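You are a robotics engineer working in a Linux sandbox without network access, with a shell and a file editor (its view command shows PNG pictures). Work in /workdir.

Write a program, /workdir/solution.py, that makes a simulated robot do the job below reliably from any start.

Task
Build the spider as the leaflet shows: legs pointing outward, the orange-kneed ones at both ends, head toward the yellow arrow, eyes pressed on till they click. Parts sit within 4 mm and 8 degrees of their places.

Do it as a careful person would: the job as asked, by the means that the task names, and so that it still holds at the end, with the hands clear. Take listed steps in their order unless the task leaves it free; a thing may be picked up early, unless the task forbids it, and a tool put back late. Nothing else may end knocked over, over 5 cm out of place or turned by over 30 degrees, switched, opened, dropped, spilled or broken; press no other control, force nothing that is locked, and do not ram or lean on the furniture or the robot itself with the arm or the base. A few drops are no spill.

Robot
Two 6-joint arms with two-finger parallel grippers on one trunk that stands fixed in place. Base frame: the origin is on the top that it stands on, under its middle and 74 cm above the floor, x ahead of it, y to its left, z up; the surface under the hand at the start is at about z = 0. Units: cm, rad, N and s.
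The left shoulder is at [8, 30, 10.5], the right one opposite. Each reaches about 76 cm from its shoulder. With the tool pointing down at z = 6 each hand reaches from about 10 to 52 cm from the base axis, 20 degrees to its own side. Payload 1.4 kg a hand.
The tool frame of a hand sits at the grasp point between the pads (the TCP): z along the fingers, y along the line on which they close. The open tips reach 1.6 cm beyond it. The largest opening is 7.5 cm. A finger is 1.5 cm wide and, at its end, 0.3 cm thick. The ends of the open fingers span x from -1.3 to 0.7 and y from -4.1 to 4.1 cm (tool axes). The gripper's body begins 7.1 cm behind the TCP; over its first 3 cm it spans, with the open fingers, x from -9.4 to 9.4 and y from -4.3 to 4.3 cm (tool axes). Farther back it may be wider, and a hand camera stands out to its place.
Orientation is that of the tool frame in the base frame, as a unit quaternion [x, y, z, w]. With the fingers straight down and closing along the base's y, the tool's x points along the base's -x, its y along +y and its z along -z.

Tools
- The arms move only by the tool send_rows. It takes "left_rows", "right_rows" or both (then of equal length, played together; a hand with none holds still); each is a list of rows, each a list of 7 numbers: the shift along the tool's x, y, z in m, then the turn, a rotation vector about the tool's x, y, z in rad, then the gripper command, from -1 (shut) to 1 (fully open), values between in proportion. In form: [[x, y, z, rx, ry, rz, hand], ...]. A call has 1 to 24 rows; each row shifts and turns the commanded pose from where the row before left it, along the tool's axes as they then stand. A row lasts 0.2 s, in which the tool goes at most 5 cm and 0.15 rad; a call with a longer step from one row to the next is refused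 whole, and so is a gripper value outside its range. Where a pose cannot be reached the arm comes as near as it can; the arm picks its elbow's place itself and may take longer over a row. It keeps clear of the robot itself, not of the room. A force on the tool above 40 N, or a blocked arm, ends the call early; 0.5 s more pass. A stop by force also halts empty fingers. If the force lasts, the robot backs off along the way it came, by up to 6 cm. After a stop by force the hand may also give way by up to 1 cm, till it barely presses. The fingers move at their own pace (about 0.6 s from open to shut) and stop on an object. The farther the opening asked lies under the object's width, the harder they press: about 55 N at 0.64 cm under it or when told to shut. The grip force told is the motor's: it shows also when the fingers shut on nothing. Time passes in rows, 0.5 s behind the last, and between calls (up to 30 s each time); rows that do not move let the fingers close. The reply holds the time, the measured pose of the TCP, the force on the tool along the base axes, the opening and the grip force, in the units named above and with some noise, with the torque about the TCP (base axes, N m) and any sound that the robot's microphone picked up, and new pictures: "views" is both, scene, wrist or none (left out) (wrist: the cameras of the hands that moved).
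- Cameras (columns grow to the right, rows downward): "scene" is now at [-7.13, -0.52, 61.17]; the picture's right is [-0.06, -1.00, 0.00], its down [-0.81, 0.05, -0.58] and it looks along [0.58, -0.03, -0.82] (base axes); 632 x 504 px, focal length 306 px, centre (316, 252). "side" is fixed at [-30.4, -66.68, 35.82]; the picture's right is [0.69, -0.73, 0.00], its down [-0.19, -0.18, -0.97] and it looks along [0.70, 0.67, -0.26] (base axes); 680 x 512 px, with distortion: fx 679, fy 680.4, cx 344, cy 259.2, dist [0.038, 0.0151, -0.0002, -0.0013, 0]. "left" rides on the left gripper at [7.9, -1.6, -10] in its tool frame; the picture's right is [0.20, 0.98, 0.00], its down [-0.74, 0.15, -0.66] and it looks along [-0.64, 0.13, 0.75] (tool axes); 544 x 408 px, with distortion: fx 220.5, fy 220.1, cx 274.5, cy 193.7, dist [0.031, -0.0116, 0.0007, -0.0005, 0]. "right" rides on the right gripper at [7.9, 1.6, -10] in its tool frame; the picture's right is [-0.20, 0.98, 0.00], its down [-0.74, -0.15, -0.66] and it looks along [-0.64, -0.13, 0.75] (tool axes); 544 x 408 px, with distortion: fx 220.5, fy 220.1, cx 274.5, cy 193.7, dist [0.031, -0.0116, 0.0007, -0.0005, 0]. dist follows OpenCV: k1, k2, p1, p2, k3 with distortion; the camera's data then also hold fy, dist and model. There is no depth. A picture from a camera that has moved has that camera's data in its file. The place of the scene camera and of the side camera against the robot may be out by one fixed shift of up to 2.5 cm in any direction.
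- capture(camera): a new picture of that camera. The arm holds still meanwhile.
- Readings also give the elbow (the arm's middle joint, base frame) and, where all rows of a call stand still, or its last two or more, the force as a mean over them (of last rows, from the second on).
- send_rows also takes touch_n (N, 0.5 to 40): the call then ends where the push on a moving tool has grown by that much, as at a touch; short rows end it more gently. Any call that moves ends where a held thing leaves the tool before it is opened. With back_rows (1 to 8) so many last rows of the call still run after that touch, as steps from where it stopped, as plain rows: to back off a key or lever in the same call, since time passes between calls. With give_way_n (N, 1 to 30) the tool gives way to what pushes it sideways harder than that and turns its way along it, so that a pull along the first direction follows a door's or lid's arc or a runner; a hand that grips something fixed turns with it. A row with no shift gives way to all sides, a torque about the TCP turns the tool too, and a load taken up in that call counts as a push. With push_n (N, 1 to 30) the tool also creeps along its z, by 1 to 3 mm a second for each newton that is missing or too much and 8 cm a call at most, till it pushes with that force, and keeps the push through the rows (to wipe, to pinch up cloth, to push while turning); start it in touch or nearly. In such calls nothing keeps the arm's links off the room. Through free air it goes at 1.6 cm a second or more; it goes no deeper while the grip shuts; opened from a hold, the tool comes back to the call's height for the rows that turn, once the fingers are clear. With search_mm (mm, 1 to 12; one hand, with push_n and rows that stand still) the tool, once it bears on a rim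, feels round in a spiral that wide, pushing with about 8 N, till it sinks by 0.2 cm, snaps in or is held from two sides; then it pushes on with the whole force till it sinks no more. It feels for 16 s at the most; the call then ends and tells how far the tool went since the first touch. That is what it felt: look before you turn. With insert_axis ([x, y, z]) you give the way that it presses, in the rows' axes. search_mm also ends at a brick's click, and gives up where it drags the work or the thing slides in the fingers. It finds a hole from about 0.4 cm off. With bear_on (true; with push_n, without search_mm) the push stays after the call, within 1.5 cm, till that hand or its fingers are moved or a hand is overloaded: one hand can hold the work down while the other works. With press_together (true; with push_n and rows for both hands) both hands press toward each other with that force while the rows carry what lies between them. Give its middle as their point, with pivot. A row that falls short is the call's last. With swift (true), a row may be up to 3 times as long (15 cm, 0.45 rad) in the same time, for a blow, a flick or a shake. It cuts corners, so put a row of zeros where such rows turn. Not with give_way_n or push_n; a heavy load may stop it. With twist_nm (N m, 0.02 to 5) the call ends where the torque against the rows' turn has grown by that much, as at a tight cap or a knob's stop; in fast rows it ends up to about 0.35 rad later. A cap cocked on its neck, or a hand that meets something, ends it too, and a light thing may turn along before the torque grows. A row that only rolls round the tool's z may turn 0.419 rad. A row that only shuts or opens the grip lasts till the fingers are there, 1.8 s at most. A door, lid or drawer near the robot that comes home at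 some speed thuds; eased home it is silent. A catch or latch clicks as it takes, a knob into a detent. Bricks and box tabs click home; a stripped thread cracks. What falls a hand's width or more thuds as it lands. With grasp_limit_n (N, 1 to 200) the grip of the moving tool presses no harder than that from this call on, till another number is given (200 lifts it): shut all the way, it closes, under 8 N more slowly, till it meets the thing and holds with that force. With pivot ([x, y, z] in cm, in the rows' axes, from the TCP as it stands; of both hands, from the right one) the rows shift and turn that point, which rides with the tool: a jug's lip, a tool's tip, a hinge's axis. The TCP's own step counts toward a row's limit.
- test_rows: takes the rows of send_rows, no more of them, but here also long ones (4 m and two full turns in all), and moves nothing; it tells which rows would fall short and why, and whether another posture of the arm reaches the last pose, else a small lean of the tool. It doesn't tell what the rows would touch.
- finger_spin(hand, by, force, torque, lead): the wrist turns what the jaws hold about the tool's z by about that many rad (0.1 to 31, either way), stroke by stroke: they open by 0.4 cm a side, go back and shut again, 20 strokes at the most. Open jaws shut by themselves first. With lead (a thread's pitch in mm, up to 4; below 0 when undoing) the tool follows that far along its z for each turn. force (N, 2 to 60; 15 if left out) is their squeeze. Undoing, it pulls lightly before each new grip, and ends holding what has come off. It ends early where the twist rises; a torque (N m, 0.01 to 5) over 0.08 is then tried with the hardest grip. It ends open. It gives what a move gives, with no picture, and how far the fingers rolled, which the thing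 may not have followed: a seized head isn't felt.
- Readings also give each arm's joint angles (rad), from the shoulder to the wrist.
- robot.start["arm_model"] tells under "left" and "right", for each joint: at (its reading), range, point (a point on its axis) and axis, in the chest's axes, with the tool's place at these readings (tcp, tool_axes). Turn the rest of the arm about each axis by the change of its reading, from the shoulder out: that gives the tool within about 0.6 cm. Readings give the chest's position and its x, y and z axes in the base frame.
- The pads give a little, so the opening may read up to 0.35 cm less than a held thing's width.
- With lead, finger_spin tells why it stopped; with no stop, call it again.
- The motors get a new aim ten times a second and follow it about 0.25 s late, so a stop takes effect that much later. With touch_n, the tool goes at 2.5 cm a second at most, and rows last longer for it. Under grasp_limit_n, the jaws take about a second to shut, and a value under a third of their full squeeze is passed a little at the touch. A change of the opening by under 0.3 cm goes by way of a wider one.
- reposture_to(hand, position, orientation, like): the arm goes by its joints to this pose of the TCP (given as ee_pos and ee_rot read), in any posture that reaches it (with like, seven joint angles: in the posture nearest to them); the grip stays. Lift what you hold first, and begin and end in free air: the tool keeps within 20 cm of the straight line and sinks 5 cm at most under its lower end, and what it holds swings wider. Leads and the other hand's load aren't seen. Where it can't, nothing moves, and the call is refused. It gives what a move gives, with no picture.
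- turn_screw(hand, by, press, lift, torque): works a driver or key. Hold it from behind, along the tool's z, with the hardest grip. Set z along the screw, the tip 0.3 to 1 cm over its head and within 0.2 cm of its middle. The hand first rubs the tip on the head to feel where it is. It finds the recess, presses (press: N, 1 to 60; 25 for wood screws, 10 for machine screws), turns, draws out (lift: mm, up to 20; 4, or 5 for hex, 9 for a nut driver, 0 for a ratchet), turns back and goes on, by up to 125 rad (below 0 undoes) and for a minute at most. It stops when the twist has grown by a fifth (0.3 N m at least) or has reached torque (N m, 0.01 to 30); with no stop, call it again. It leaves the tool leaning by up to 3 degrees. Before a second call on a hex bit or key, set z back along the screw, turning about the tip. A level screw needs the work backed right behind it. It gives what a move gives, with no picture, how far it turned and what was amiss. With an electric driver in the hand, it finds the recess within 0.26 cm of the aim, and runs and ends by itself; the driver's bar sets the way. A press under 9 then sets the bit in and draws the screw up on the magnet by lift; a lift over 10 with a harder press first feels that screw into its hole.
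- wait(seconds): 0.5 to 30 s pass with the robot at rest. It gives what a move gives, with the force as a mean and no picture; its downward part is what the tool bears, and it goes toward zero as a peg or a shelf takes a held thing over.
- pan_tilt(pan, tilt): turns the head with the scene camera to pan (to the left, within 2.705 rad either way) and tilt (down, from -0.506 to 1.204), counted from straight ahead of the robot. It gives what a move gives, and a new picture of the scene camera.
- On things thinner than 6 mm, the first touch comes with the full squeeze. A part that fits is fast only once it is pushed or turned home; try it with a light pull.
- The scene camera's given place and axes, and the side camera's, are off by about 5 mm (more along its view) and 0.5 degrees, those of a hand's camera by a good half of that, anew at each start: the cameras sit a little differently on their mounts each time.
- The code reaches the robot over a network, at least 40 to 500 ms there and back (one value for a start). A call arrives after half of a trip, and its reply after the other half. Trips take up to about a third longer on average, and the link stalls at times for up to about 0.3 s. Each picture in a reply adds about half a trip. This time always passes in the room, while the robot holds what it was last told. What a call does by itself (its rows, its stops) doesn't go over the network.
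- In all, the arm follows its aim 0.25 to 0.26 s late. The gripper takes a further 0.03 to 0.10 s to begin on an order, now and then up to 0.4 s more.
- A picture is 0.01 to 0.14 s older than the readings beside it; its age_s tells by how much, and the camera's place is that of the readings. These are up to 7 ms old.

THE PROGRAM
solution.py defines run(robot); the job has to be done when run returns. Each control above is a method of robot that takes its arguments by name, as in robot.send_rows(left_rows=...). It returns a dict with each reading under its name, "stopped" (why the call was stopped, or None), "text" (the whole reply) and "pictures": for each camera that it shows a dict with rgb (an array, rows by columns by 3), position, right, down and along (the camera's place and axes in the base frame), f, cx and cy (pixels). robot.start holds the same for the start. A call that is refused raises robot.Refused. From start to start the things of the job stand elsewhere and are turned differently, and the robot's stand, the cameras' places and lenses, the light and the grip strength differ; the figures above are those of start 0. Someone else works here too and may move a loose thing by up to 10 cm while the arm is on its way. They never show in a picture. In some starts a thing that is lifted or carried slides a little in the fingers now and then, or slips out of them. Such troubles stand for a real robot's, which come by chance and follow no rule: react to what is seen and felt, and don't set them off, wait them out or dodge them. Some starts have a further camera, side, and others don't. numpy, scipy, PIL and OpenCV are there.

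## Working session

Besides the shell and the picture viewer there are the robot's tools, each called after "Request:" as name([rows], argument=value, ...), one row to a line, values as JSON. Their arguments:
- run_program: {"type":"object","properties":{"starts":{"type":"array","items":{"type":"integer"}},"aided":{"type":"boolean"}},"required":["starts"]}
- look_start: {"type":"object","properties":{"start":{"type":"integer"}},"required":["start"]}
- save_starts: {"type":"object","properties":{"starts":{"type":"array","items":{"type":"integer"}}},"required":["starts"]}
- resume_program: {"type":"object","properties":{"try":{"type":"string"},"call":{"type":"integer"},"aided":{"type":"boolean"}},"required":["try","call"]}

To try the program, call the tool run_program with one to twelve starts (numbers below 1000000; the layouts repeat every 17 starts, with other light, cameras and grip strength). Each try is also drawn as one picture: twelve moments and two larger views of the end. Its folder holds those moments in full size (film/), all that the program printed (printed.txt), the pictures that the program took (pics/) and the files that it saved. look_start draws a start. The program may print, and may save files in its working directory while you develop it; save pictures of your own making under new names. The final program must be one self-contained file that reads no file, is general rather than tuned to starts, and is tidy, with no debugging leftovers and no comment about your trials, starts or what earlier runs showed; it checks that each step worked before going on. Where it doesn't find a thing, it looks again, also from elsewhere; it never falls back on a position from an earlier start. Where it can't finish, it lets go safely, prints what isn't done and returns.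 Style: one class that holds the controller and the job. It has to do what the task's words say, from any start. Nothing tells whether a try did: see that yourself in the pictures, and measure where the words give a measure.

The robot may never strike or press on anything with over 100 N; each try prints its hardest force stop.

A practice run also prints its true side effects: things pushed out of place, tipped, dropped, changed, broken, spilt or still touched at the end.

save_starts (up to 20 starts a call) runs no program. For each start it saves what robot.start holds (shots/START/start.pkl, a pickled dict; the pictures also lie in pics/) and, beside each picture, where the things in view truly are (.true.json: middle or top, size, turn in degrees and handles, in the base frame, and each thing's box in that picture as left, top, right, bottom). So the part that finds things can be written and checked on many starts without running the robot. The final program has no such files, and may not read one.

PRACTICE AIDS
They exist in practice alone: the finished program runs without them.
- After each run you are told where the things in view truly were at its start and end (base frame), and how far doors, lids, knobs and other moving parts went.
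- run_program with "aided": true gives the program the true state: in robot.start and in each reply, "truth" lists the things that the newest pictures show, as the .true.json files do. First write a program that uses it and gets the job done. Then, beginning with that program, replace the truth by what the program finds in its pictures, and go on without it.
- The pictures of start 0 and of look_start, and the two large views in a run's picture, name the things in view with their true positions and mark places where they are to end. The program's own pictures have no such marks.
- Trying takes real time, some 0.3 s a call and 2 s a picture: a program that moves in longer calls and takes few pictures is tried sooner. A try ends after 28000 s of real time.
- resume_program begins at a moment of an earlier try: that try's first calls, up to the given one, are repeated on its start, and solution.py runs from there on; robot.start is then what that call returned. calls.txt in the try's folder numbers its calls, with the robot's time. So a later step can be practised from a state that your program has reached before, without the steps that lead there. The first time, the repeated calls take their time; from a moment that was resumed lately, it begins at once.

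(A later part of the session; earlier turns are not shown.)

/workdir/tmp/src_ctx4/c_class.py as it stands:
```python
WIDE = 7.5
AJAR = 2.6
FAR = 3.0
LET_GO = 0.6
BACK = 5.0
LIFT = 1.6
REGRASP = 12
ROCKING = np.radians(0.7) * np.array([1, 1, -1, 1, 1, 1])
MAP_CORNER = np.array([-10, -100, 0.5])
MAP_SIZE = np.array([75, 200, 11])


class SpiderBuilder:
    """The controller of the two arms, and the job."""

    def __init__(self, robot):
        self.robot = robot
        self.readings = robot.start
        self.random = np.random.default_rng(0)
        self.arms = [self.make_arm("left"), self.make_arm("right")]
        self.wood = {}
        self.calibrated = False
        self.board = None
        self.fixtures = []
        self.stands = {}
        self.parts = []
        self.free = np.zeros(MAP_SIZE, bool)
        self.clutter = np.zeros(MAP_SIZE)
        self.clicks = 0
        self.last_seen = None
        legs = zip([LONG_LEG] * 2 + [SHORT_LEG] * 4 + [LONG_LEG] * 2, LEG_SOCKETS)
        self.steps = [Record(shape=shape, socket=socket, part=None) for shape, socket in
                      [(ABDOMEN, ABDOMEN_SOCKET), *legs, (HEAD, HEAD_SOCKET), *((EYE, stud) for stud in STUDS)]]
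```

```bash
cd /workdir && cat src/a_head.py src/b_shapes.py src/b2_models.py src/c_class.py
```

```text
"""Builds the spider prop: abdomen, eight legs, head and two eyes, in the leaflet's order.

The web printed on the board is the yardstick by which both arms and their cameras are
calibrated. Parts are found by fitting their shapes to pictures from several sides: where they lie,
in the fingers above their socket, and once they are let go. Poses are 4x4 matrices in the base
frame and lengths are in cm.
"""
from itertools import chain, islice
from types import SimpleNamespace as Record

import cv2
import numpy as np
from scipy import ndimage
from scipy.optimize import least_squares
from scipy.spatial import ConvexHull
from scipy.spatial.distance import cdist
from scipy.spatial.transform import Rotation

PALE, DARK, RED, ORANGE, YELLOW, PURPLE, WOOD, UNSEEN = range(8)
UP = np.array([0, 0, 1.0])
norm = np.linalg.norm


# ---------------------------------------------------------------------------------- geometry

def frame(rot=np.eye(3), pos=(0, 0, 0)):
    rot, pos = np.asarray(rot, float), np.asarray(pos, float)
    pose = np.zeros(np.broadcast_shapes(rot.shape[:-2], pos.shape[:-1]) + (4, 4))
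    pose[..., :3, :3], pose[..., :3, 3], pose[..., 3, 3] = rot, pos, 1
    return pose


def shift(x=0, y=0, z=0):
    return frame(pos=np.stack(np.broadcast_arrays(x, y, z), -1))


def twist(vector):
    """The pose for a shift and a rotation vector, given as six numbers."""
    vector = np.asarray(vector, float)
    rot = Rotation.from_rotvec(vector[..., 3:].reshape(-1, 3)).as_matrix()
    return frame(rot.reshape(vector.shape[:-1] + (3, 3)), vector[..., :3])


def untwist(pose):
    return np.concatenate([pose[..., :3, 3], Rotation.from_matrix(pose[..., :3, :3]).as_rotvec()], -1)


def turn(axis, degrees):
    return twist(np.multiply.outer(np.radians(degrees), np.eye(6)[3 + "xyz".index(axis)]))


def inverse(pose):
    back = np.swapaxes(pose[..., :3, :3], -1, -2)
    return frame(back, -(back @ pose[..., :3, 3:])[..., 0])


def moved(pose, points):
    """Points, or spheres as x, y, z and radius, carried along by one pose or by many."""
    points = np.atleast_2d(points)
    out = np.empty(pose.shape[:-2] + points.shape)
    out[..., :3] = points[:, :3] @ np.swapaxes(pose[..., :3, :3], -1, -2) + pose[..., None, :3, 3]
    out[..., 3:] = points[:, 3:]
    return out


def unit(vectors):
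    return vectors / np.maximum(norm(vectors, axis=-1, keepdims=True), 1e-9)


def pointing(z, y=(0.001, 1, 0.002)):
    """The orientation with the given z axis whose y axis is nearest to the given one."""
    z = unit(np.asarray(z, float))
    x = unit(np.cross(y, z))
    return np.stack([x, np.cross(z, x), z], -1)


def angle(a, b):
    return np.degrees(np.arccos(np.clip((unit(a) * unit(b)).sum(-1), -1, 1)))


def lattice(*axes):
    return np.stack(np.meshgrid(*axes, indexing="ij"), -1).reshape(-1, len(axes)).astype(float)


def directions(count):
    """Unit vectors spread evenly over the sphere."""
    z, around = 1 - (2 * np.arange(count) + 1) / count, np.arange(count) * np.pi * (3 - 5 ** 0.5)
    return np.c_[np.sqrt(1 - z * z) * np.cos(around), np.sqrt(1 - z * z) * np.sin(around), z]


def trace(origin, rays, things):
    """What each unit ray meets first: the numbers of the thing and of its solid, and its colour."""
    depth = np.full(len(rays), np.inf)
    found = np.tile([-1, -1, WOOD], (len(rays), 1))
    for i, (pose, solids) in enumerate(things):
        start, ways = (origin - pose[:3, 3]) @ pose[:3, :3], rays @ pose[:3, :3]
        offsets = np.array([s.centre for s in solids]) - start
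        reach = (offsets ** 2).sum(1) - np.array([s.radius for s in solids]) ** 2
        near = np.maximum(ways @ offsets.T, 0) ** 2 > reach
        for j in np.flatnonzero(near.any(0)):
            rows, planes = np.flatnonzero(near[:, j]), solids[j].planes
            slope = ways[rows] @ planes[:, :3].T + 1e-12
            cross = -(planes[:, :3] @ start + planes[:, 3]) / slope
            enter = np.where(slope < 0, cross, 0).max(1)
            hit = (enter < np.where(slope > 0, cross, np.inf).min(1)) & (enter < depth[rows])
            depth[rows[hit]], found[rows[hit]] = enter[hit], (i, j, solids[j].colour)
    return found.T


# ------------------------------------------------------------------------------------ shapes

def solid(colour, *points):
    """The convex hull of some points."""
    hull = ConvexHull(np.vstack(points))
    corners = hull.points[hull.vertices]
    centre = (corners.min(0) + corners.max(0)) / 2
    return Record(colour=colour, corners=corners, centre=centre, radius=norm(corners - centre, axis=1).max(),
                  planes=np.unique(hull.equations.round(5), axis=0), faces=hull.points[hull.simplices],
                  normals=hull.equations[:, :3])


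def block(colour, pose, half):
    return solid(colour, moved(pose, lattice(*[(-size, size) for size in half])))


def ball(centre, radii, count=70):
    return centre + directions(count) * radii


def oval(a, b, z, y=0, power=2, count=24):
    around = np.arange(count) * 2 * np.pi / count
    rim = np.c_[np.cos(around), np.sin(around)]
    return np.c_[rim / norm(rim, power, axis=1, keepdims=True) * (a, b) + (0, y), np.full(count, z)]


def square(half, z):
    return lattice([-half, half], [-half, half], [z])


def rod(a, b, radius_a, radius_b):
    way = np.subtract(b, a)
    ends = np.r_[oval(radius_a, radius_a, 0, count=16), oval(radius_b, radius_b, norm(way), count=16)]
    return moved(frame(pointing(way), a), ends)


def beads(a, b, radius_a, radius_b, count):
    return np.linspace([*a, radius_a], [*b, radius_b], count)


BOARD_TOP = 1.6
BOARD_RIM = np.vstack([lattice([-15, 15], [-11.5, 11.5]), lattice([-10.5, 10.5], [-16, 16])])
LEG_SOCKETS = [shift(side * x, y, 5.2) @ turn("z", 90 - side * (90 - heading))
               for x, y, heading in ((1.66, 3.01, 52.5), (2.12, 1.04, 17), (2.12, -1.04, -17), (1.66, -3.01, -52.5))
               for side in (1, -1)]
ABDOMEN_SOCKET = shift(0, 9.9, 3.45)
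HEAD_SOCKET = shift(0, -7, 3.65)
STUDS = [shift(1.16, 0, 2.62), shift(-1.16, 0, 2.62)]
BOARD_SOLIDS = [
    solid(PURPLE, *(np.c_[BOARD_RIM, np.full(8, z)] for z in (0, BOARD_TOP))),
    solid(DARK, oval(3.2, 4.5, BOARD_TOP, power=2.3), oval(3.3, 4.6, 4.2, power=2.3), oval(3, 4.3, 5.05, power=2.3)),
    *(solid(UNSEEN, moved(socket, np.r_[square(0.76, 0), square(0.76, -0.2)])) for socket in LEG_SOCKETS),
    solid(UNSEEN, moved(ABDOMEN_SOCKET, np.r_[square(1.08, 0), square(1.08, -2)])),
    solid(UNSEEN, moved(HEAD_SOCKET, np.r_[square(0.97, 0), square(0.97, -2)]))]
STAND_SOCKETS = shift(0, np.array([-6.3, -2.1, 2.1, 6.3]), 4.8)
STAND_BOXES = {side: [(np.eye(4), (16, 8.5, 1.2)), (np.eye(4), (1.7, 8.5, 3)), (np.eye(4), (1, 7.3, 4.8)),
                      (shift(-10, 3.9 * side), (1.5, 1.5, 3.2))] for side in (1, -1)}
STAND_SOLIDS = {side: [block(WOOD, *box) for box in boxes] for side, boxes in STAND_BOXES.items()}

# A finger in sections: z, least x, greatest x and thickness, in the tool's axes.
FINGER = np.array([[1.6, -0.4, 0.3, 0.2], [1.2, -0.9, 0.6, 0.3], [0.6, -1.6, 0.65, 0.45], [0, -2.1, 0.75, 0.55],
                   [-1, -3, 0.8, 0.9], [-2, -3.8, 0.8, 1.35], [-3, -5, 0.8, 1.75], [-4, -6.5, 0.8, 2.15],
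                   [-5, -8.8, 0.8, 2.45], [-6, -9.4, 0.8, 2.55], [-7.6, -9.4, 0.8, 2.55]])
HAND_SOLIDS = [solid(DARK, lattice([-9.6, 1], [-4.7, 4.7], [-10, -5.9])),
               solid(DARK, rod((-4.4, 0, -9), (-4.4, 0, -21), 3.2, 4.5))]
CAMERA_SOLIDS = [solid(DARK, rod((-2, 0, -12), (11, 0, -11), 1.5, 4))]
HAND_SPHERES = np.vstack([lattice([-8.2, -5.6, -3, -0.4], [-3.2, 0, 3.2], [-7.8], [2.3]),
                          lattice([-8.2], [-3, 0, 3], [-9.8], [2.1]),
                          beads((-4.4, 0, -11), (-4.4, 0, -14), 3.7, 3.9, 2)])
FOOT_SPHERES = lattice([0], [-7.7, 0, 7.7], [1.85], [4.3])


def finger_solids(side):
    corners = [lattice([low, high], [0, side * thick], [z]) for z, low, high, thick in FINGER]
    return [solid(DARK, *corners[:7]), solid(DARK, *corners[6:])]


def finger_spheres():
    """Spheres that fill the finger on the +y side when it is shut, with more to spare toward its root."""
    rows = []
    for z, low, high, thick in FINGER:
        half, spare = thick / 2, np.clip(-0.08 * z, 0, 0.4)
        rows.append(beads((low + half, half + spare, min(z, 1.5)), (high - half, half + spare, min(z, 1.5)),
                          half + spare, half + spare, 2 if z > 1.5 else 4))
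    return np.vstack(rows)


def web_lines():
    """Points on the printed web and the way in which its threads run there."""
    threads = []
    along = np.linspace(0.15, 0.85, 5)
    for spoke in np.radians(np.arange(15, 360, 30)):
        threads.append(np.outer(np.arange(4.7, 17, 0.75), [np.cos(spoke), np.sin(spoke)]))
        around = spoke + np.radians(30) * along
        sag = 1 - 0.019 * np.sin(np.pi * along) - 0.212 * along * (1 - along)
        threads += [(3.6 + 2.25 * ring) * np.c_[sag * np.cos(around), sag * np.sin(around)] for ring in range(1, 7)]
    threads = [np.c_[thread * (1, 32 / 30), np.full(len(thread), BOARD_TOP)] for thread in threads]
    points, ways = np.vstack(threads), np.vstack([np.gradient(thread, axis=0) for thread in threads])
    inside = beyond_board(points) < -0.4
    return points[inside], unit(ways[inside])


def beyond_board(points):
    x, y = np.abs(points[..., 0]), np.abs(points[..., 1])
    return np.max([x - 15, y - 16, (x + y - 26.5) / 2 ** 0.5], axis=0)


LEVEL_LINES = turn("z", np.arange(0, 180, 15))[:, :3, 0]


def pinches(centre, across, width, depths, cost=0.0, step=7.5):
    """Poses of the tool that pinch a point along a line, from all round; each with its width and its cost."""
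    around = frame(pointing(across, (0.001, 0, 1)), centre) @ turn("x", [90, -90])[:, None] @ turn("y", np.arange(0, 360, step))
    return [(pose @ shift(depth / 8, 0, depth - 1.6), width, cost + 1.5 * (depths[0] - depth))
            for pose in around.reshape(-1, 4, 4) for depth in depths]


def make_shape(name, solids, spheres, centre, peg, rests, grasps, spins=(0,), lift=3.2):
    """A kind of part, with its origin where it meets its seat. It can lie with any of its rests pointing down."""
    poses, widths, costs = map(np.array, zip(*grasps))
    hand = np.concatenate([moved(poses @ shift(0, side * (widths / 2 + spare), -back), FINGER_SPHERES * (1, side, 1, 1))
                           for side in (1, -1) for spare, back in ((0.15, 0), (0.5, 2))] + [moved(poses, HAND_SPHERES)], 1)
    clear = np.ones(len(poses), bool)
    for piece in solids:
        owners, inside = np.repeat(np.arange(len(poses)), hand.shape[1]), hand.reshape(-1, 4)
        for plane in np.random.default_rng(0).permutation(piece.planes):
            behind = inside[:, :3] @ plane[:3] + plane[3] < 0.9 * inside[:, 3]
            owners, inside = owners[behind], inside[behind]
        clear[owners] = False
    corners = np.vstack([s.corners for s in solids])
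    rests = inverse(frame(pointing(-np.array(rests, float), (0.002, 1, 0.0001))))
    bulk = lattice(*(np.arange(low - 1.2, high + 1.3, 0.33) for low, high in zip(corners.min(0), corners.max(0))))
    outside = (cdist(bulk, spheres[:, :3]) - spheres[:, 3]).min(1)
    bulk, outside = bulk[outside < 1.3], outside[outside < 1.3]
    picks = np.random.default_rng(0)
    core = picks.choice(bulk[outside < -0.15], 600)
    core = core[np.any([(core @ s.planes[:, :3].T + s.planes[:, 3]).max(1) < -0.2 for s in solids if s.colour != PALE], axis=0)]
    lies = rests if rests[:, 2, 2].max() > 0.9 else np.r_[rests, [shift(z=-corners[:, 2].min())] * 4]
    return Record(name=name, bulk=bulk, core=core[:50], halo=picks.choice(bulk[np.abs(outside - 0.7) < 0.1], 50), lies=lies,
                  solids=solids, spheres=spheres, centre=np.array(centre, float), peg=peg, lift=lift, corners=corners,
                  colour=solids[0].colour, radius=norm(corners - centre, axis=1).max(), spins=turn("z", spins),
                  rests=shift(z=-moved(rests, corners)[..., 2].min(1)) @ rests,
                  grasps=poses[clear], widths=widths[clear], costs=costs[clear])


def peg_solid(half, length=1.6):
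    return solid(PALE, square(half, 0), square(half, -length))


def leg_shape(name, colour, knee, ankle, foot):
    hip, knee, ankle, foot = (np.array([x, 0, z]) for x, z in ((0, 0.92), knee, ankle, (foot, -3.4)))
    solids = [solid(DARK, rod((0, 0, 0), (0, 0, 1.25), 0.62, 0.6)), solid(DARK, rod(hip, knee, 0.61, 0.61)),
              solid(colour, ball(knee, 0.77)), solid(DARK, rod(knee, ankle, 0.62, 0.5)), solid(colour, ball(ankle, 0.6)),
              solid(DARK, rod(ankle, foot, 0.5, 0.21), ball(foot, 0.21, 20)), peg_solid(0.39, 1.42)]
    spheres = np.r_[beads((0, 0, -1), (0, 0, 0.2), 0.5, 0.6, 3), beads(hip, knee, 0.65, 0.75, 9),
                    beads(knee, ankle, 0.7, 0.6, 8)[1:], beads(ankle, foot, 0.55, 0.25, 9)[1:]]
    grasps = []
    for a, b, share, cost in ((hip, knee, 0.45, 0), (hip, knee, 0.65, 0.6), (knee, ankle, 0.35, 3)):
        for roll in range(-75, 91, 15):
            across = Rotation.from_rotvec(np.radians(roll) * unit(b - a)).apply([0, 1, 0])
            grasps += pinches(a + share * (b - a), across, 1.2, (1.3, 0.45), cost + abs(roll) / 15, 15)
    return make_shape(name, solids, spheres, (knee[0], 0, 2.5), 1.42, [(0.03, 1, 0), (0.03, -1, 0)], grasps)


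def abdomen_shape():
    centre, radii = np.array([0, 0, 2.94]), np.array([2.88, 4.81, 2.8])
    solids = [solid(DARK, ball(centre, radii, 300)), solid(DARK, oval(1.13, 1.13, 0), oval(1.13, 1.13, 1.2)), peg_solid(0.63)]
    for mirror in np.array([[1, 1, 1], [-1, 1, 1]]):
        solids.append(solid(PALE, rod((0.5, 4.2, 2.77), (0.5, 5.6, 2.57), 0.42, 0.17) * mirror))
        for apex, half, slope in ((-0.8, 1.32, 0.91), (1.06, 1.63, 0.77), (2.83, 1.32, 0.86)):
            x, back = lattice(np.linspace(0, half, 5), [0, 0.63]).T
            flat = np.c_[x, apex - back - slope * x]
            chevron = np.c_[flat, radii[2] * np.sqrt(1 - ((flat / radii[:2]) ** 2).sum(1)) + 0.03] * mirror
            solids.append(solid(ORANGE, centre + chevron, centre + 0.97 * chevron))
    spheres = np.r_[[[0, y, 2.94, r] for y, r in ((0, 2.88), (1.6, 2.62), (-1.6, 2.62), (2.9, 1.93), (-2.9, 1.93), (5, 0.8))],
                    beads((0, 0, -1), (0, 0, 0.6), 0.75, 1.2, 3)]
    rolled = {roll: np.array([np.cos(np.radians(roll)), 0, np.sin(np.radians(roll))]) for roll in range(-90, 211, 15)}
    grasps = sum((pinches(centre, rolled[roll], 5.7, (2, 0.9), abs(roll) / 45) for roll in range(-75, 91, 15)), [])
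    grasps += sum((pinches(centre + (0, y, 0), rolled[roll], 5.4, (0.9,), 4) for roll in (75, 90, 105) for y in (-2.1, 2.1)), [])
    return make_shape("abdomen", solids, spheres, centre, 1.6, [rolled[roll] for roll in (-90, *range(-30, 211, 30))], grasps)


def head_shape():
    rings = ((1.35, 0), (2.3, 0.77), (2.42, 2.08), (2.17, 2.62))
    solids = [solid(DARK, *(oval(a, 0.8 * a, z, power=2.6) for a, z in rings)), peg_solid(0.52)]
    spheres = [beads((0, 0, -1.1), (0, 0, -0.3), 0.62, 0.7, 2)]
    for mirror in np.array([[1, 1, 1], [-1, 1, 1]]):
        root, bend, tip, stud = mirror * np.array([(0.92, -1.4, 1.37), (0.94, -2.78, 0.73), (0.88, -3.28, -0.88), STUDS[0][:3, 3]])
        solids += [solid(PALE, rod(root, bend, 0.47, 0.47)), solid(PALE, rod(bend, tip, 0.41, 0.06)),
                   solid(PALE, stud + np.r_[oval(0.4, 0.4, -0.2), oval(0.4, 0.4, 0.73), oval(0.3, 0.3, 0.85)])]
        spheres += [lattice([1.15 * mirror[0]], [-0.62, 0.62], [1.38], [1.25]), [[*stud[:2], 3.1, 0.45]],
                    beads(root, bend, 0.5, 0.5, 3)[1:], beads(bend, tip, 0.5, 0.15, 4)[1:]]
    centre = (0, 0, 1.5)
    grasps = (pinches(centre, (1, 0, 0), 4.75, (1.2, 0.6)) + pinches((0, 0, 2), (0, 1, 0), 3.8, (0.45,))
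              + pinches(centre, (1, 0.5, 0), 4.65, (1.2, 0.6), 2) + pinches(centre, (1, -0.5, 0), 4.65, (1.2, 0.6), 2)
              + pinches((0, 0, -0.9), (1, 0, 0), 1.05, (0.6,), 4) + pinches((0, 0, -0.9), (0, 1, 0), 1.05, (0.6,), 4))
    grasps += sum((pinches(stud[:3, 3] + 0.6 * UP, across, 0.78, (0.35,), 25) for stud in STUDS for across in LEVEL_LINES), [])
    rests = [(0, 0, -1), (0, -0.23, -0.97), (0, 0.87, -0.48), (0, 1, -0.08), (0, 0.5, 0.86), (0, -0.5, 0.86),
             (1, 0, -0.1), (-1, 0, -0.1), (0.8, 0, -0.6), (-0.8, 0, -0.6)]
    return make_shape("head", solids, np.vstack(spheres), centre, 1.6, rests, grasps)


def eye_shape():
    dome = [oval(0.83 * np.cos(a), 0.83 * np.cos(a), 1.16 + 0.78 * np.sin(a)) for a in np.radians([0, 20, 40, 60, 78])]
    spins = np.arange(0, 360, 30)
    grasps = sum((pinches((0, 0, 1.05), across, 1.62, (0.45,)) for across in LEVEL_LINES), [])
    grasps += pinches((0, 0, 0.95), (0, 0, 1), 1.9, (0.5,), 4)
    solids = [solid(RED, oval(0.83, 0.83, 0), *dome), solid(DARK, oval(0.42, 0.42, -0.01), oval(0.42, 0.42, 0.01))]
    return make_shape("eye", solids, beads((0, 0, 0.7), (0, 0, 1.1), 0.85, 0.85, 2),
                      (0, 0, 0.95), 0.85, [(0, 0, -1), (0.45, 0, -1), (1, 0, 0.17), (0.27, 0, 1)], grasps, spins, lift=5.2)


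FINGER_SOLIDS = {side: finger_solids(side) for side in (1, -1)}
FINGER_SPHERES = finger_spheres()
WEB_POINTS, WEB_WAYS = web_lines()
LONG_LEG = leg_shape("long leg", ORANGE, (4.92, 5.6), (10.47, 2.68), 13.72)
SHORT_LEG = leg_shape("short leg", PALE, (3.92, 4.42), (8.38, 2.1), 11.03)
LEGS = (LONG_LEG, SHORT_LEG)
ABDOMEN, HEAD, EYE = abdomen_shape(), head_shape(), eye_shape()


WIDE = 7.5
AJAR = 2.6
EMPTY = 0.3
FAR = 3.0
LET_GO = 0.6
BACK = 5.0
REGRASP = 12
HOVER = 0.45
ROCKING = np.radians(1.1) * np.array([1, 1, -1, 1, 1, 1])
MAP_CORNER = np.array([-10, -100, 0.5])
MAP_SIZE = np.array([75, 200, 11])


class SpiderBuilder:
    """The controller of the two arms, and the job."""

    def __init__(self, robot):
        self.robot = robot
        self.readings = robot.start
        self.troubles = (RuntimeError, ValueError, robot.Refused)
        self.random = np.random.default_rng(0)
        self.arms = [self.make_arm("left"), self.make_arm("right")]
        self.wood = {}
        self.calibrated = self.adrift = False
        self.board = self.overview = None
        self.strayed = np.zeros(3)
        self.fixtures = []
        self.stands = {}
        self.parts = []
        self.free = np.zeros(MAP_SIZE, bool)
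        self.clutter = np.zeros(MAP_SIZE)
        self.clicks = self.setbacks = 0
        self.last_seen = None
        legs = zip([LONG_LEG] * 2 + [SHORT_LEG] * 4 + [LONG_LEG] * 2, LEG_SOCKETS)
        self.steps = [Record(shape=shape, socket=socket, part=None, clicked=False) for shape, socket in
                      [(ABDOMEN, ABDOMEN_SOCKET), *legs, (HEAD, HEAD_SOCKET), *((EYE, stud) for stud in STUDS)]]
```

```bash
cd /workdir && cat src/d_vision.py
```

```text
    # ---------------------------------------------------------------------------- pictures

    def colours(self, view):
        """Sorts the pixels by colour, judged against the table's wood as this camera has seen it so far."""
        image = cv2.GaussianBlur(view.rgb.astype(np.float32), (0, 0), 0.7) + 4
        image[[0, -1]] = image[:, [0, -1]] = 1
        table = self.at(image, self.project(view, lattice(np.arange(5, 55, 1.5), np.arange(-60, 61, 1.5), [0])))
        r, g, b = table.T
        table = table[(g > 1.1 * b) & (g < 1.6 * b) & (np.abs(r / g - 1.05) < 0.14) & (g > 70)]
        seen = self.wood.setdefault(view.camera, [])
        if len(table) > 150:
            seen.append(np.percentile(table, 60, axis=0))
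        wood = np.median(seen[-9:], axis=0) if seen else np.array([135, 128, 104])
        r, g, b = (image / wood * (1.06, 1, 0.81)).transpose(2, 0, 1)
        hue = (g - b) / np.maximum(r - b, 1e-3)
        hollow = r < 0.62 * cv2.morphologyEx(r, cv2.MORPH_CLOSE, np.ones((17, 17)))
        vivid = (np.minimum(g, b) < 0.55 * r) & (r > np.where(hue < 0.17, 0.28, 0.36)) & ~hollow
        woody = (g > 1.11 * b) & (np.abs(r / g - 1.06) < 0.13)
        purple = (b > 1.1 * g) & (b > 0.97 * r) & (b > 0.48)
        lit = 1.0 * (woody & (g > 0.27))
        light = (cv2.blur(g * lit, (25, 25)) + 0.02) / (cv2.blur(lit, (25, 25)) + 0.02)
        dark = g < np.where(woody, np.clip(0.6 * light, 0.29, 0.4), 0.57)
        red = vivid & (hue < 0.17)
        red |= (cv2.dilate(red.astype(np.uint8), np.ones((15, 15))) > 0) & (r > 1.75 * g) & (hue < 0.17)
        tests = [red, vivid & (hue < 0.55), vivid, purple, dark, woody]
        labels = np.select(tests, [RED, ORANGE, YELLOW, PURPLE, DARK, WOOD], PALE).astype(np.uint8)
        labels[[0, -1]] = labels[:, [0, -1]] = UNSEEN
        return labels

    @staticmethod
    def distort(view, a, b):
        k1, k2, p1, p2, k3 = view.dist
        r2 = np.minimum(a * a + b * b, 3.5)
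        gain = 1 + r2 * (k1 + r2 * (k2 + r2 * k3))
        return a * gain + 2 * p1 * a * b + p2 * (r2 + 2 * a * a), b * gain + p1 * (r2 + 2 * b * b) + 2 * p2 * a * b

    def project(self, view, points):
        local = (points - view.pose[:3, 3]) @ view.pose[:3, :3]
        slope = np.clip(local[..., :2] / np.maximum(local[..., 2:], 1e-3), -5, 5)
        return np.stack(self.distort(view, slope[..., 0], slope[..., 1]), -1) * view.focal + view.centre

    def rays(self, view, pixels):
        slope = wanted = (pixels - view.centre) / view.focal
        for _ in range(3):
            slope = slope + wanted - np.stack(self.distort(view, *slope.T), -1)
        return unit(np.c_[slope, np.ones(len(slope))]) @ view.pose[:3, :3].T

    @staticmethod
    def at(image, pixels):
        """The nearest pixels' values; beyond the picture, those of its rim."""
        index = np.rint(pixels).astype(int)
        return image[np.clip(index[..., 1], 0, image.shape[0] - 1), np.clip(index[..., 0], 0, image.shape[1] - 1)]

    @staticmethod
    def between(image, pixels):
        return ndimage.map_coordinates(image, [pixels[..., 1], pixels[..., 0]], np.float32, order=1, mode="nearest")

    def covered(self, view, things, step=4):
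        """The mask of the pixels in which some things show, a little widened."""
        height, width = view.labels.shape
        columns, rows = np.arange(step / 2, width, step), np.arange(step / 2, height, step)
        hit = trace(view.pose[:3, 3], self.rays(view, lattice(columns, rows)), things)[0] >= 0
        mask = cv2.dilate(hit.reshape(len(columns), -1).T.astype(np.uint8), np.ones((3, 3)))
        return cv2.resize(mask, (width, height), interpolation=cv2.INTER_NEAREST) > 0

    def arm_things(self, arm, camera):
        """An arm as it now stands in a camera's way."""
        tool, spine = self.tool(arm), self.spine(arm, self.posture(arm))
        links = list(zip(spine, spine[1:], (4.8, 5.5, 5.5, 5.5)))[:2 if arm.name == camera else 4]
        return [(tool, HAND_SOLIDS + (CAMERA_SOLIDS if arm.name != camera else [])),
                *((tool @ shift(y=side * self.opening(arm) / 2), FINGER_SOLIDS[side]) for side in (1, -1)),
                (np.eye(4), [solid(UNSEEN, ball(a, radius, 24), ball(b, radius, 24)) for a, b, radius in links])]

    def robot_things(self, camera):
        return [thing for arm in self.arms for thing in self.arm_things(arm, camera)]

    def make_view(self, camera, picture, pose):
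        view = Record(camera=camera, pose=pose, on_web=False, rgb=np.asarray(picture["rgb"]), robot=self.robot_things(camera),
                      focal=np.array([picture["f"], picture.get("fy", picture["f"])]),
                      centre=np.array([picture["cx"], picture["cy"]]), dist=picture.get("dist", np.zeros(5)))
        view.labels = self.colours(view)
        grey = cv2.GaussianBlur(view.rgb[..., 1].astype(np.float32), (0, 0), 0.7)
        view.grain = 0.8 + 3 * np.median(np.abs(np.diff(grey))[view.labels[:, 1:] != DARK])
        view.clear = np.where(self.covered(view, view.robot), np.uint8(UNSEEN), view.labels)
        return view

    @staticmethod
    def camera_pose(picture):
        axes = np.array([picture["right"], picture["down"], picture["along"]]).T
        return frame(Rotation.from_matrix(axes).as_matrix(), picture["position"])

    def look_down(self):
        picture = self.robot.capture(camera="scene")["pictures"]["scene"]
        return self.make_view("scene", picture, self.camera_pose(picture))

    def look(self, arm):
        """A picture from a hand's camera. Where it shows the web, that tells where the hand truly is."""
        picture = self.robot.capture(camera=arm.name)["pictures"][arm.name]
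        read = self.joints(arm, arm.seat @ self.camera_pose(picture) @ inverse(arm.given_mount))
        arm.read = read
        view = self.make_view(arm.name, picture, self.tool(arm) @ arm.mount)
        board, threads = self.sight_web(view, rough=self.adrift or not self.calibrated and len(arm.sightings) < 6)
        if threads > 120 and self.adrift:
            self.move_board(frame(pointing(UP, board[:3, 1]), [*board[:2, 3], 0]))
            self.adrift = False
        if board is not None and not self.adrift:
            from_board = inverse(board) @ view.pose
            if threads > 120 and not self.calibrated:
                arm.sightings.append((read, from_board))
                self.calibrate()
            view.pose, view.on_web = self.board @ from_board, True
            arm.slack = np.nan_to_num(self.joints(arm, view.pose @ inverse(arm.mount)) - read - arm.bias)
            view.robot = self.robot_things(arm.name)
        view.read = read  #DEV
        return view

    # ----------------------------------------------------------------------------- fitting

    def climb(self, score, poses, spread, centre=(0, 0, 0), rounds=14, keep=1, trials=400):
        """Improves poses by random steps about a point of theirs, dropping the worse ones on the way."""
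        values, pivot = score(poses), frame(pos=centre)
        for size, count in zip(np.geomspace(1, 0.12, rounds), np.geomspace(len(poses), min(keep, len(poses)), rounds)):
            steps = self.random.normal(size=(len(poses), max(trials // len(poses), 6), 6)) * spread * size
            steps *= self.random.random(steps.shape) < 0.6
            tried = (poses @ pivot)[:, None] @ twist(steps) @ inverse(pivot)
            got = score(tried.reshape(-1, 4, 4)).reshape(len(poses), -1)
            better = got.max(1) > values
            poses = np.where(better[:, None, None], tried[np.arange(len(poses)), got.argmax(1)], poses)
            values = np.maximum(values, got.max(1))
            order = np.argsort(-values)[:round(count)]
            poses, values = poses[order], values[order]
        return poses, values

    @staticmethod
    def peak(strength, guide, offsets):
        """Along each row: where the strength peaks next to the guide's greatest value, and that value."""
        rows, last = np.arange(len(guide)), len(offsets) - 2
        index = np.clip((guide * np.exp(-0.7 * (offsets / offsets[-1]) ** 2)).argmax(1), 1, last)
        value = guide[rows, index]
        for _ in range(2):
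            near = strength[rows[:, None], index[:, None] + [-1, 0, 1]]
            index = np.clip(index + near.argmax(1) - 1, 1, last)
        before, top, after = (strength[rows, index + k] for k in (-1, 0, 1))
        fine = np.clip(0.5 * (before - after) / np.minimum(before - 2 * top + after, -1e-6), -1, 1)
        return offsets[index] + fine * (offsets[1] - offsets[0]), value

    def adjust(self, pose, matches, expected, doubt, scale, centre=(0, 0, 0)):
        """The pose that lays points on the lines in which they were seen, held to an expected pose by its doubt;
        and by how many pixels each picture has to slide for that, within its play."""
        pivot = frame(pos=centre)
        slopes, gaps, doubt = [], [], list(doubt)
        for own, (view, points, normals, offsets, play) in zip(np.eye(len(matches)), matches):
            pixels = self.project(view, moved(pose, points))
            nudged = self.project(view, moved(pose @ frame(pos=np.eye(3) * 1e-3), points))
            slope = ((nudged - pixels) * normals).sum(-1).T / 1e-3
            slopes.append(np.c_[slope, np.cross(points - centre, slope), np.kron(own, normals)])
            gaps.append(offsets)
            doubt += [play, play]
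        slopes, gaps, hold = np.vstack(slopes), np.concatenate(gaps), np.diag(1 / np.square(doubt))
        back = np.r_[untwist(inverse(pose @ pivot) @ expected @ pivot), np.zeros(2 * len(matches))]
        step = np.zeros(len(back))
        for width in (8 * scale, 4 * scale, 2 * scale, scale, scale):
            weighted = slopes.T / (1 + ((gaps - slopes @ step) / width) ** 2)
            step = np.linalg.solve(weighted @ slopes + hold, weighted @ gaps + hold @ back)
        return pose @ pivot @ twist(step[:6]) @ inverse(pivot), step[6:].reshape(-1, 2)

    # --------------------------------------------------------------- board and calibration

    def board_score(self, view):
        """A function that tells how well poses of the board explain a picture's colours."""
        points = lattice(np.arange(-21, 22, 1.5), np.arange(-21, 22, 1.5), [BOARD_TOP])
        points += self.random.uniform(-0.7, 0.7, points.shape) * (1, 1, 0)
        points = points[norm(points[:, :2], axis=1) > 7]
        worth = np.zeros((len(points), 8))
        worth[:, PURPLE] = np.where(beyond_board(points) < 0, 1, -1)
        worth[:, WOOD] = np.where(beyond_board(points) < 0, -1, 0)
        body = np.r_[oval(2.9, 4.2, 4, count=16), oval(0.5, 2, 5, count=8)]
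        arrow = lattice([-0.5, 0, 0.5], [-13.2, -13.7, -14.2], [BOARD_TOP])
        marks = np.zeros((len(body) + len(arrow), 8))
        marks[:, PURPLE], marks[:len(body), DARK], marks[len(body):, YELLOW] = -1, 1, 4
        points, worth = np.r_[points, body, arrow], np.r_[worth, marks]
        return lambda poses: worth[np.arange(len(points)), self.at(view.clear, self.project(view, moved(poses, points)))].sum(-1)

    def sight_web(self, view, rough):
        """The board's pose as this picture shows it, or None, and on how many points of the web that rests."""
        purple = cv2.blur((view.clear == PURPLE).astype(np.float32), (7, 7)) > 0.5
        purple &= cv2.dilate(np.isin(view.clear, (DARK, UNSEEN, YELLOW)).astype(np.uint8), np.ones((7, 7))) == 0
        if purple.sum() < 3000:
            return None, 0
        green = np.log(view.rgb[..., 1].astype(np.float32) + 10)
        ridges = cv2.GaussianBlur(green, (0, 0), 0.8) - cv2.GaussianBlur(green, (0, 0), 2.5)
        starts, doubt = [self.board], np.repeat([0.2, 0.007], 3)
        if rough:
            outline = self.board_score(view)
            soft = cv2.GaussianBlur(np.clip(ridges, -0.02, 0.04) * purple, (0, 0), 1.3)
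            poses, _ = self.climb(outline, np.tile(self.board, (12, 1, 1)), [3, 3, 1, 0.04, 0.04, 0.08], keep=6)
            starts, _ = self.climb(
                lambda tried: outline(tried) + 40 * self.at(soft, self.project(view, moved(tried, WEB_POINTS))).sum(-1),
                np.repeat(poses, 4, axis=0), [0.5, 0.5, 0.6, 0.025, 0.025, 0.025], rounds=20, keep=3)
            doubt = np.repeat([2, 0.1], 3)
        for start in starts:
            board = start
            for reach in (5, 4, 3, 2, 2):
                pixels = self.project(view, moved(board, WEB_POINTS))
                shown = self.at(purple, pixels)
                if shown.sum() < 50:
                    break
                pixels, points = pixels[shown], WEB_POINTS[shown]
                ways = unit(self.project(view, moved(board, points + 0.05 * WEB_WAYS[shown])) - pixels)
                normals, offsets = ways[:, ::-1] * (-1, 1), np.arange(-reach, reach + 0.1, 0.5)
                across = pixels[:, None] + offsets[:, None] * normals[:, None]
                profile = np.mean([self.between(ridges, across + k * ways[:, None]) for k in range(-2, 3)], axis=0)
                gaps, height = self.peak(profile, profile, offsets)
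                good = height > 0.012
                match = view, points[good], normals[good], gaps[good], 1e-3
                board, _ = self.adjust(board, [match], start, doubt, reach / 8)
            else:
                exact = good & (np.abs(gaps) < 0.7)
                if exact.mean() > 0.72:
                    return board, exact.sum()
        return None, 0

    def calibrate(self):
        """Finds the board's place and each arm's joint offsets, seat and camera mount from all sightings of the web."""
        sighted = [(arm, *map(np.array, zip(*arm.sightings))) for arm in self.arms if arm.sightings]
        usual = np.r_[np.radians([1, 1, 1, 3, 3, 3]), np.repeat([0.3, 0.006, 0.6], 3), 0.012, 0.012]

        def misfit(values, tolerance):
            self.board, errors = shift(*values[:2]) @ turn("z", values[2]), []
            for (arm, read, from_board), own in zip(sighted, values[3:].reshape(len(sighted), -1)):
                arm.bias, arm.mount = own[:6].copy(), arm.given_mount @ twist(own[6:12])
                arm.seat = frame(pos=arm.base) @ twist([*own[12:], 0]) @ frame(pos=-arm.base)
                camera = self.forward(arm, read + arm.bias) @ arm.mount
                error = (untwist(inverse(camera) @ self.board @ from_board) / np.repeat([0.06, 0.002], 3)).ravel()
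                errors += [np.sign(error) * tolerance * np.sqrt(np.log1p((error / tolerance) ** 2)), own / usual]
            return np.concatenate(errors)

        values = np.r_[self.board[:2, 3], np.degrees(untwist(self.board)[5]), np.zeros(len(usual) * len(sighted))]
        for tolerance in (100, 3):
            values = least_squares(misfit, values, max_nfev=4, x_scale="jac", args=(tolerance,)).x
        misfit(values, 3)

    def find_board(self):
        """Looks for the board and its arrow with the scene camera."""
        view = self.overview = self.look_down()
        xs, ys = np.arange(5, 65), np.arange(-75, 76)
        purple = self.at(view.clear, self.project(view, lattice(xs, ys, [BOARD_TOP]))) == PURPLE
        share = ndimage.uniform_filter(purple.reshape(len(xs), -1).astype(float), 29, mode="constant")
        i, j = np.unravel_index(share.argmax(), share.shape)
        poses = shift(xs[i], ys[j]) @ turn("z", np.arange(0, 360, 7.5))
        score = self.board_score(view)
        board = self.climb(score, poses, [2, 2, 0.5, 0, 0, 0.08])[0][0]
        board = self.climb(score, board @ turn("z", [0, 90, 180, 270] * 3), [1, 1, 1, 0, 0, 0.04])[0][0]
        arrow = moved(board, lattice(np.arange(-2, 2.1, 0.4), np.arange(-16, -12, 0.4), [BOARD_TOP]))
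        if share.max() < 0.3 or (self.at(view.labels, self.project(view, arrow)) == YELLOW).sum() < 6:
            raise RuntimeError("the board with its yellow arrow is not to be seen")
        self.board = shift(z=-board[2, 3]) @ board

    def site(self):
        """Where the board stood at first. The work is laid out round that point."""
        return self.board[:3, 3] - self.strayed

    def move_board(self, pose):
        """Takes note that the board stands elsewhere, with all that is on it."""
        for part in self.parts:
            relative = inverse(self.board) @ part.pose
            if beyond_board(relative[:3, 3]) < 0:
                part.pose = pose @ relative
            part.studied &= beyond_board((inverse(pose) @ part.pose)[:3, 3]) > 0
        self.strayed += (pose - self.board)[:3, 3]
        self.board = pose
        if self.free.any():
            self.map_clutter([])

    def check_board(self):
        """Raises if the scene camera shows that the board has been moved, and notes roughly where to."""
        before, now = self.overview, self.look_down()
        swapped = np.isin(before.clear, (PURPLE, WOOD)) & (before.clear + now.clear == PURPLE + WOOD)
        self.overview = now
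        self.note("board", cv2.erode(swapped.astype(np.uint8), np.ones((3, 3))).sum())  #DEV
        if cv2.erode(swapped.astype(np.uint8), np.ones((3, 3))).sum() > 40:
            old, new = (self.climb(self.board_score(view), np.tile(self.board, (12, 1, 1)), [6, 6, 0, 0, 0, 0.15], rounds=30)[0][0]
                        for view in (before, now))
            self.move_board(new @ inverse(old) @ self.board)
            self.adrift = self.calibrated
            raise RuntimeError("the board has been moved")
        now.clear = np.where(now.clear == UNSEEN, before.clear, now.clear)

    def face_board(self, arm, postures):
        """Looks at the web from a posture that is unlike some others."""
        self.face(arm, self.board[:3, 3], 24, steep=(48, 90), merit=lambda q: 2 * np.minimum(cdist(q, postures).min(1), 1.1))
        self.check_board()
        self.look(arm)

    def get_bearings(self):
        """Finds the board, turning the head and swinging the arms aside if need be, and calibrates both arms on it."""
        for pan, swing in ((0, 0), (0, 0.7), (0.6, 0.9), (-0.6, 0.9), (0.6, -0.5), (-0.6, -0.5)) * 2:
            try:
                self.readings = self.robot.pan_tilt(pan=pan, tilt=0.95)
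                for arm in self.arms:
                    arm.sightings = []
                    if self.board is not None:
                        self.park(arm)
                    self.follow(arm, [self.rest(arm) + np.eye(6)[0] * swing * arm.side])
                self.find_board()
                for arm in sorted(self.arms, key=lambda arm: norm(arm.base - self.board[:3, 3])):
                    postures = [self.rest(arm)]
                    while len(arm.sightings) < 10 and len(postures) < len(arm.sightings) + 7:
                        self.face_board(arm, postures)
                        postures.append(self.posture(arm))
                    self.park(arm)
                self.calibrated = min(len(arm.sightings) for arm in self.arms) > 4
            except self.troubles as trouble:
                print(trouble)
            if self.calibrated:
                self.fixtures = [block(UNSEEN, *box) for box in self.robot_boxes(plate=0.4)]
                return
        raise RuntimeError("the arms can't be calibrated on the web")
```

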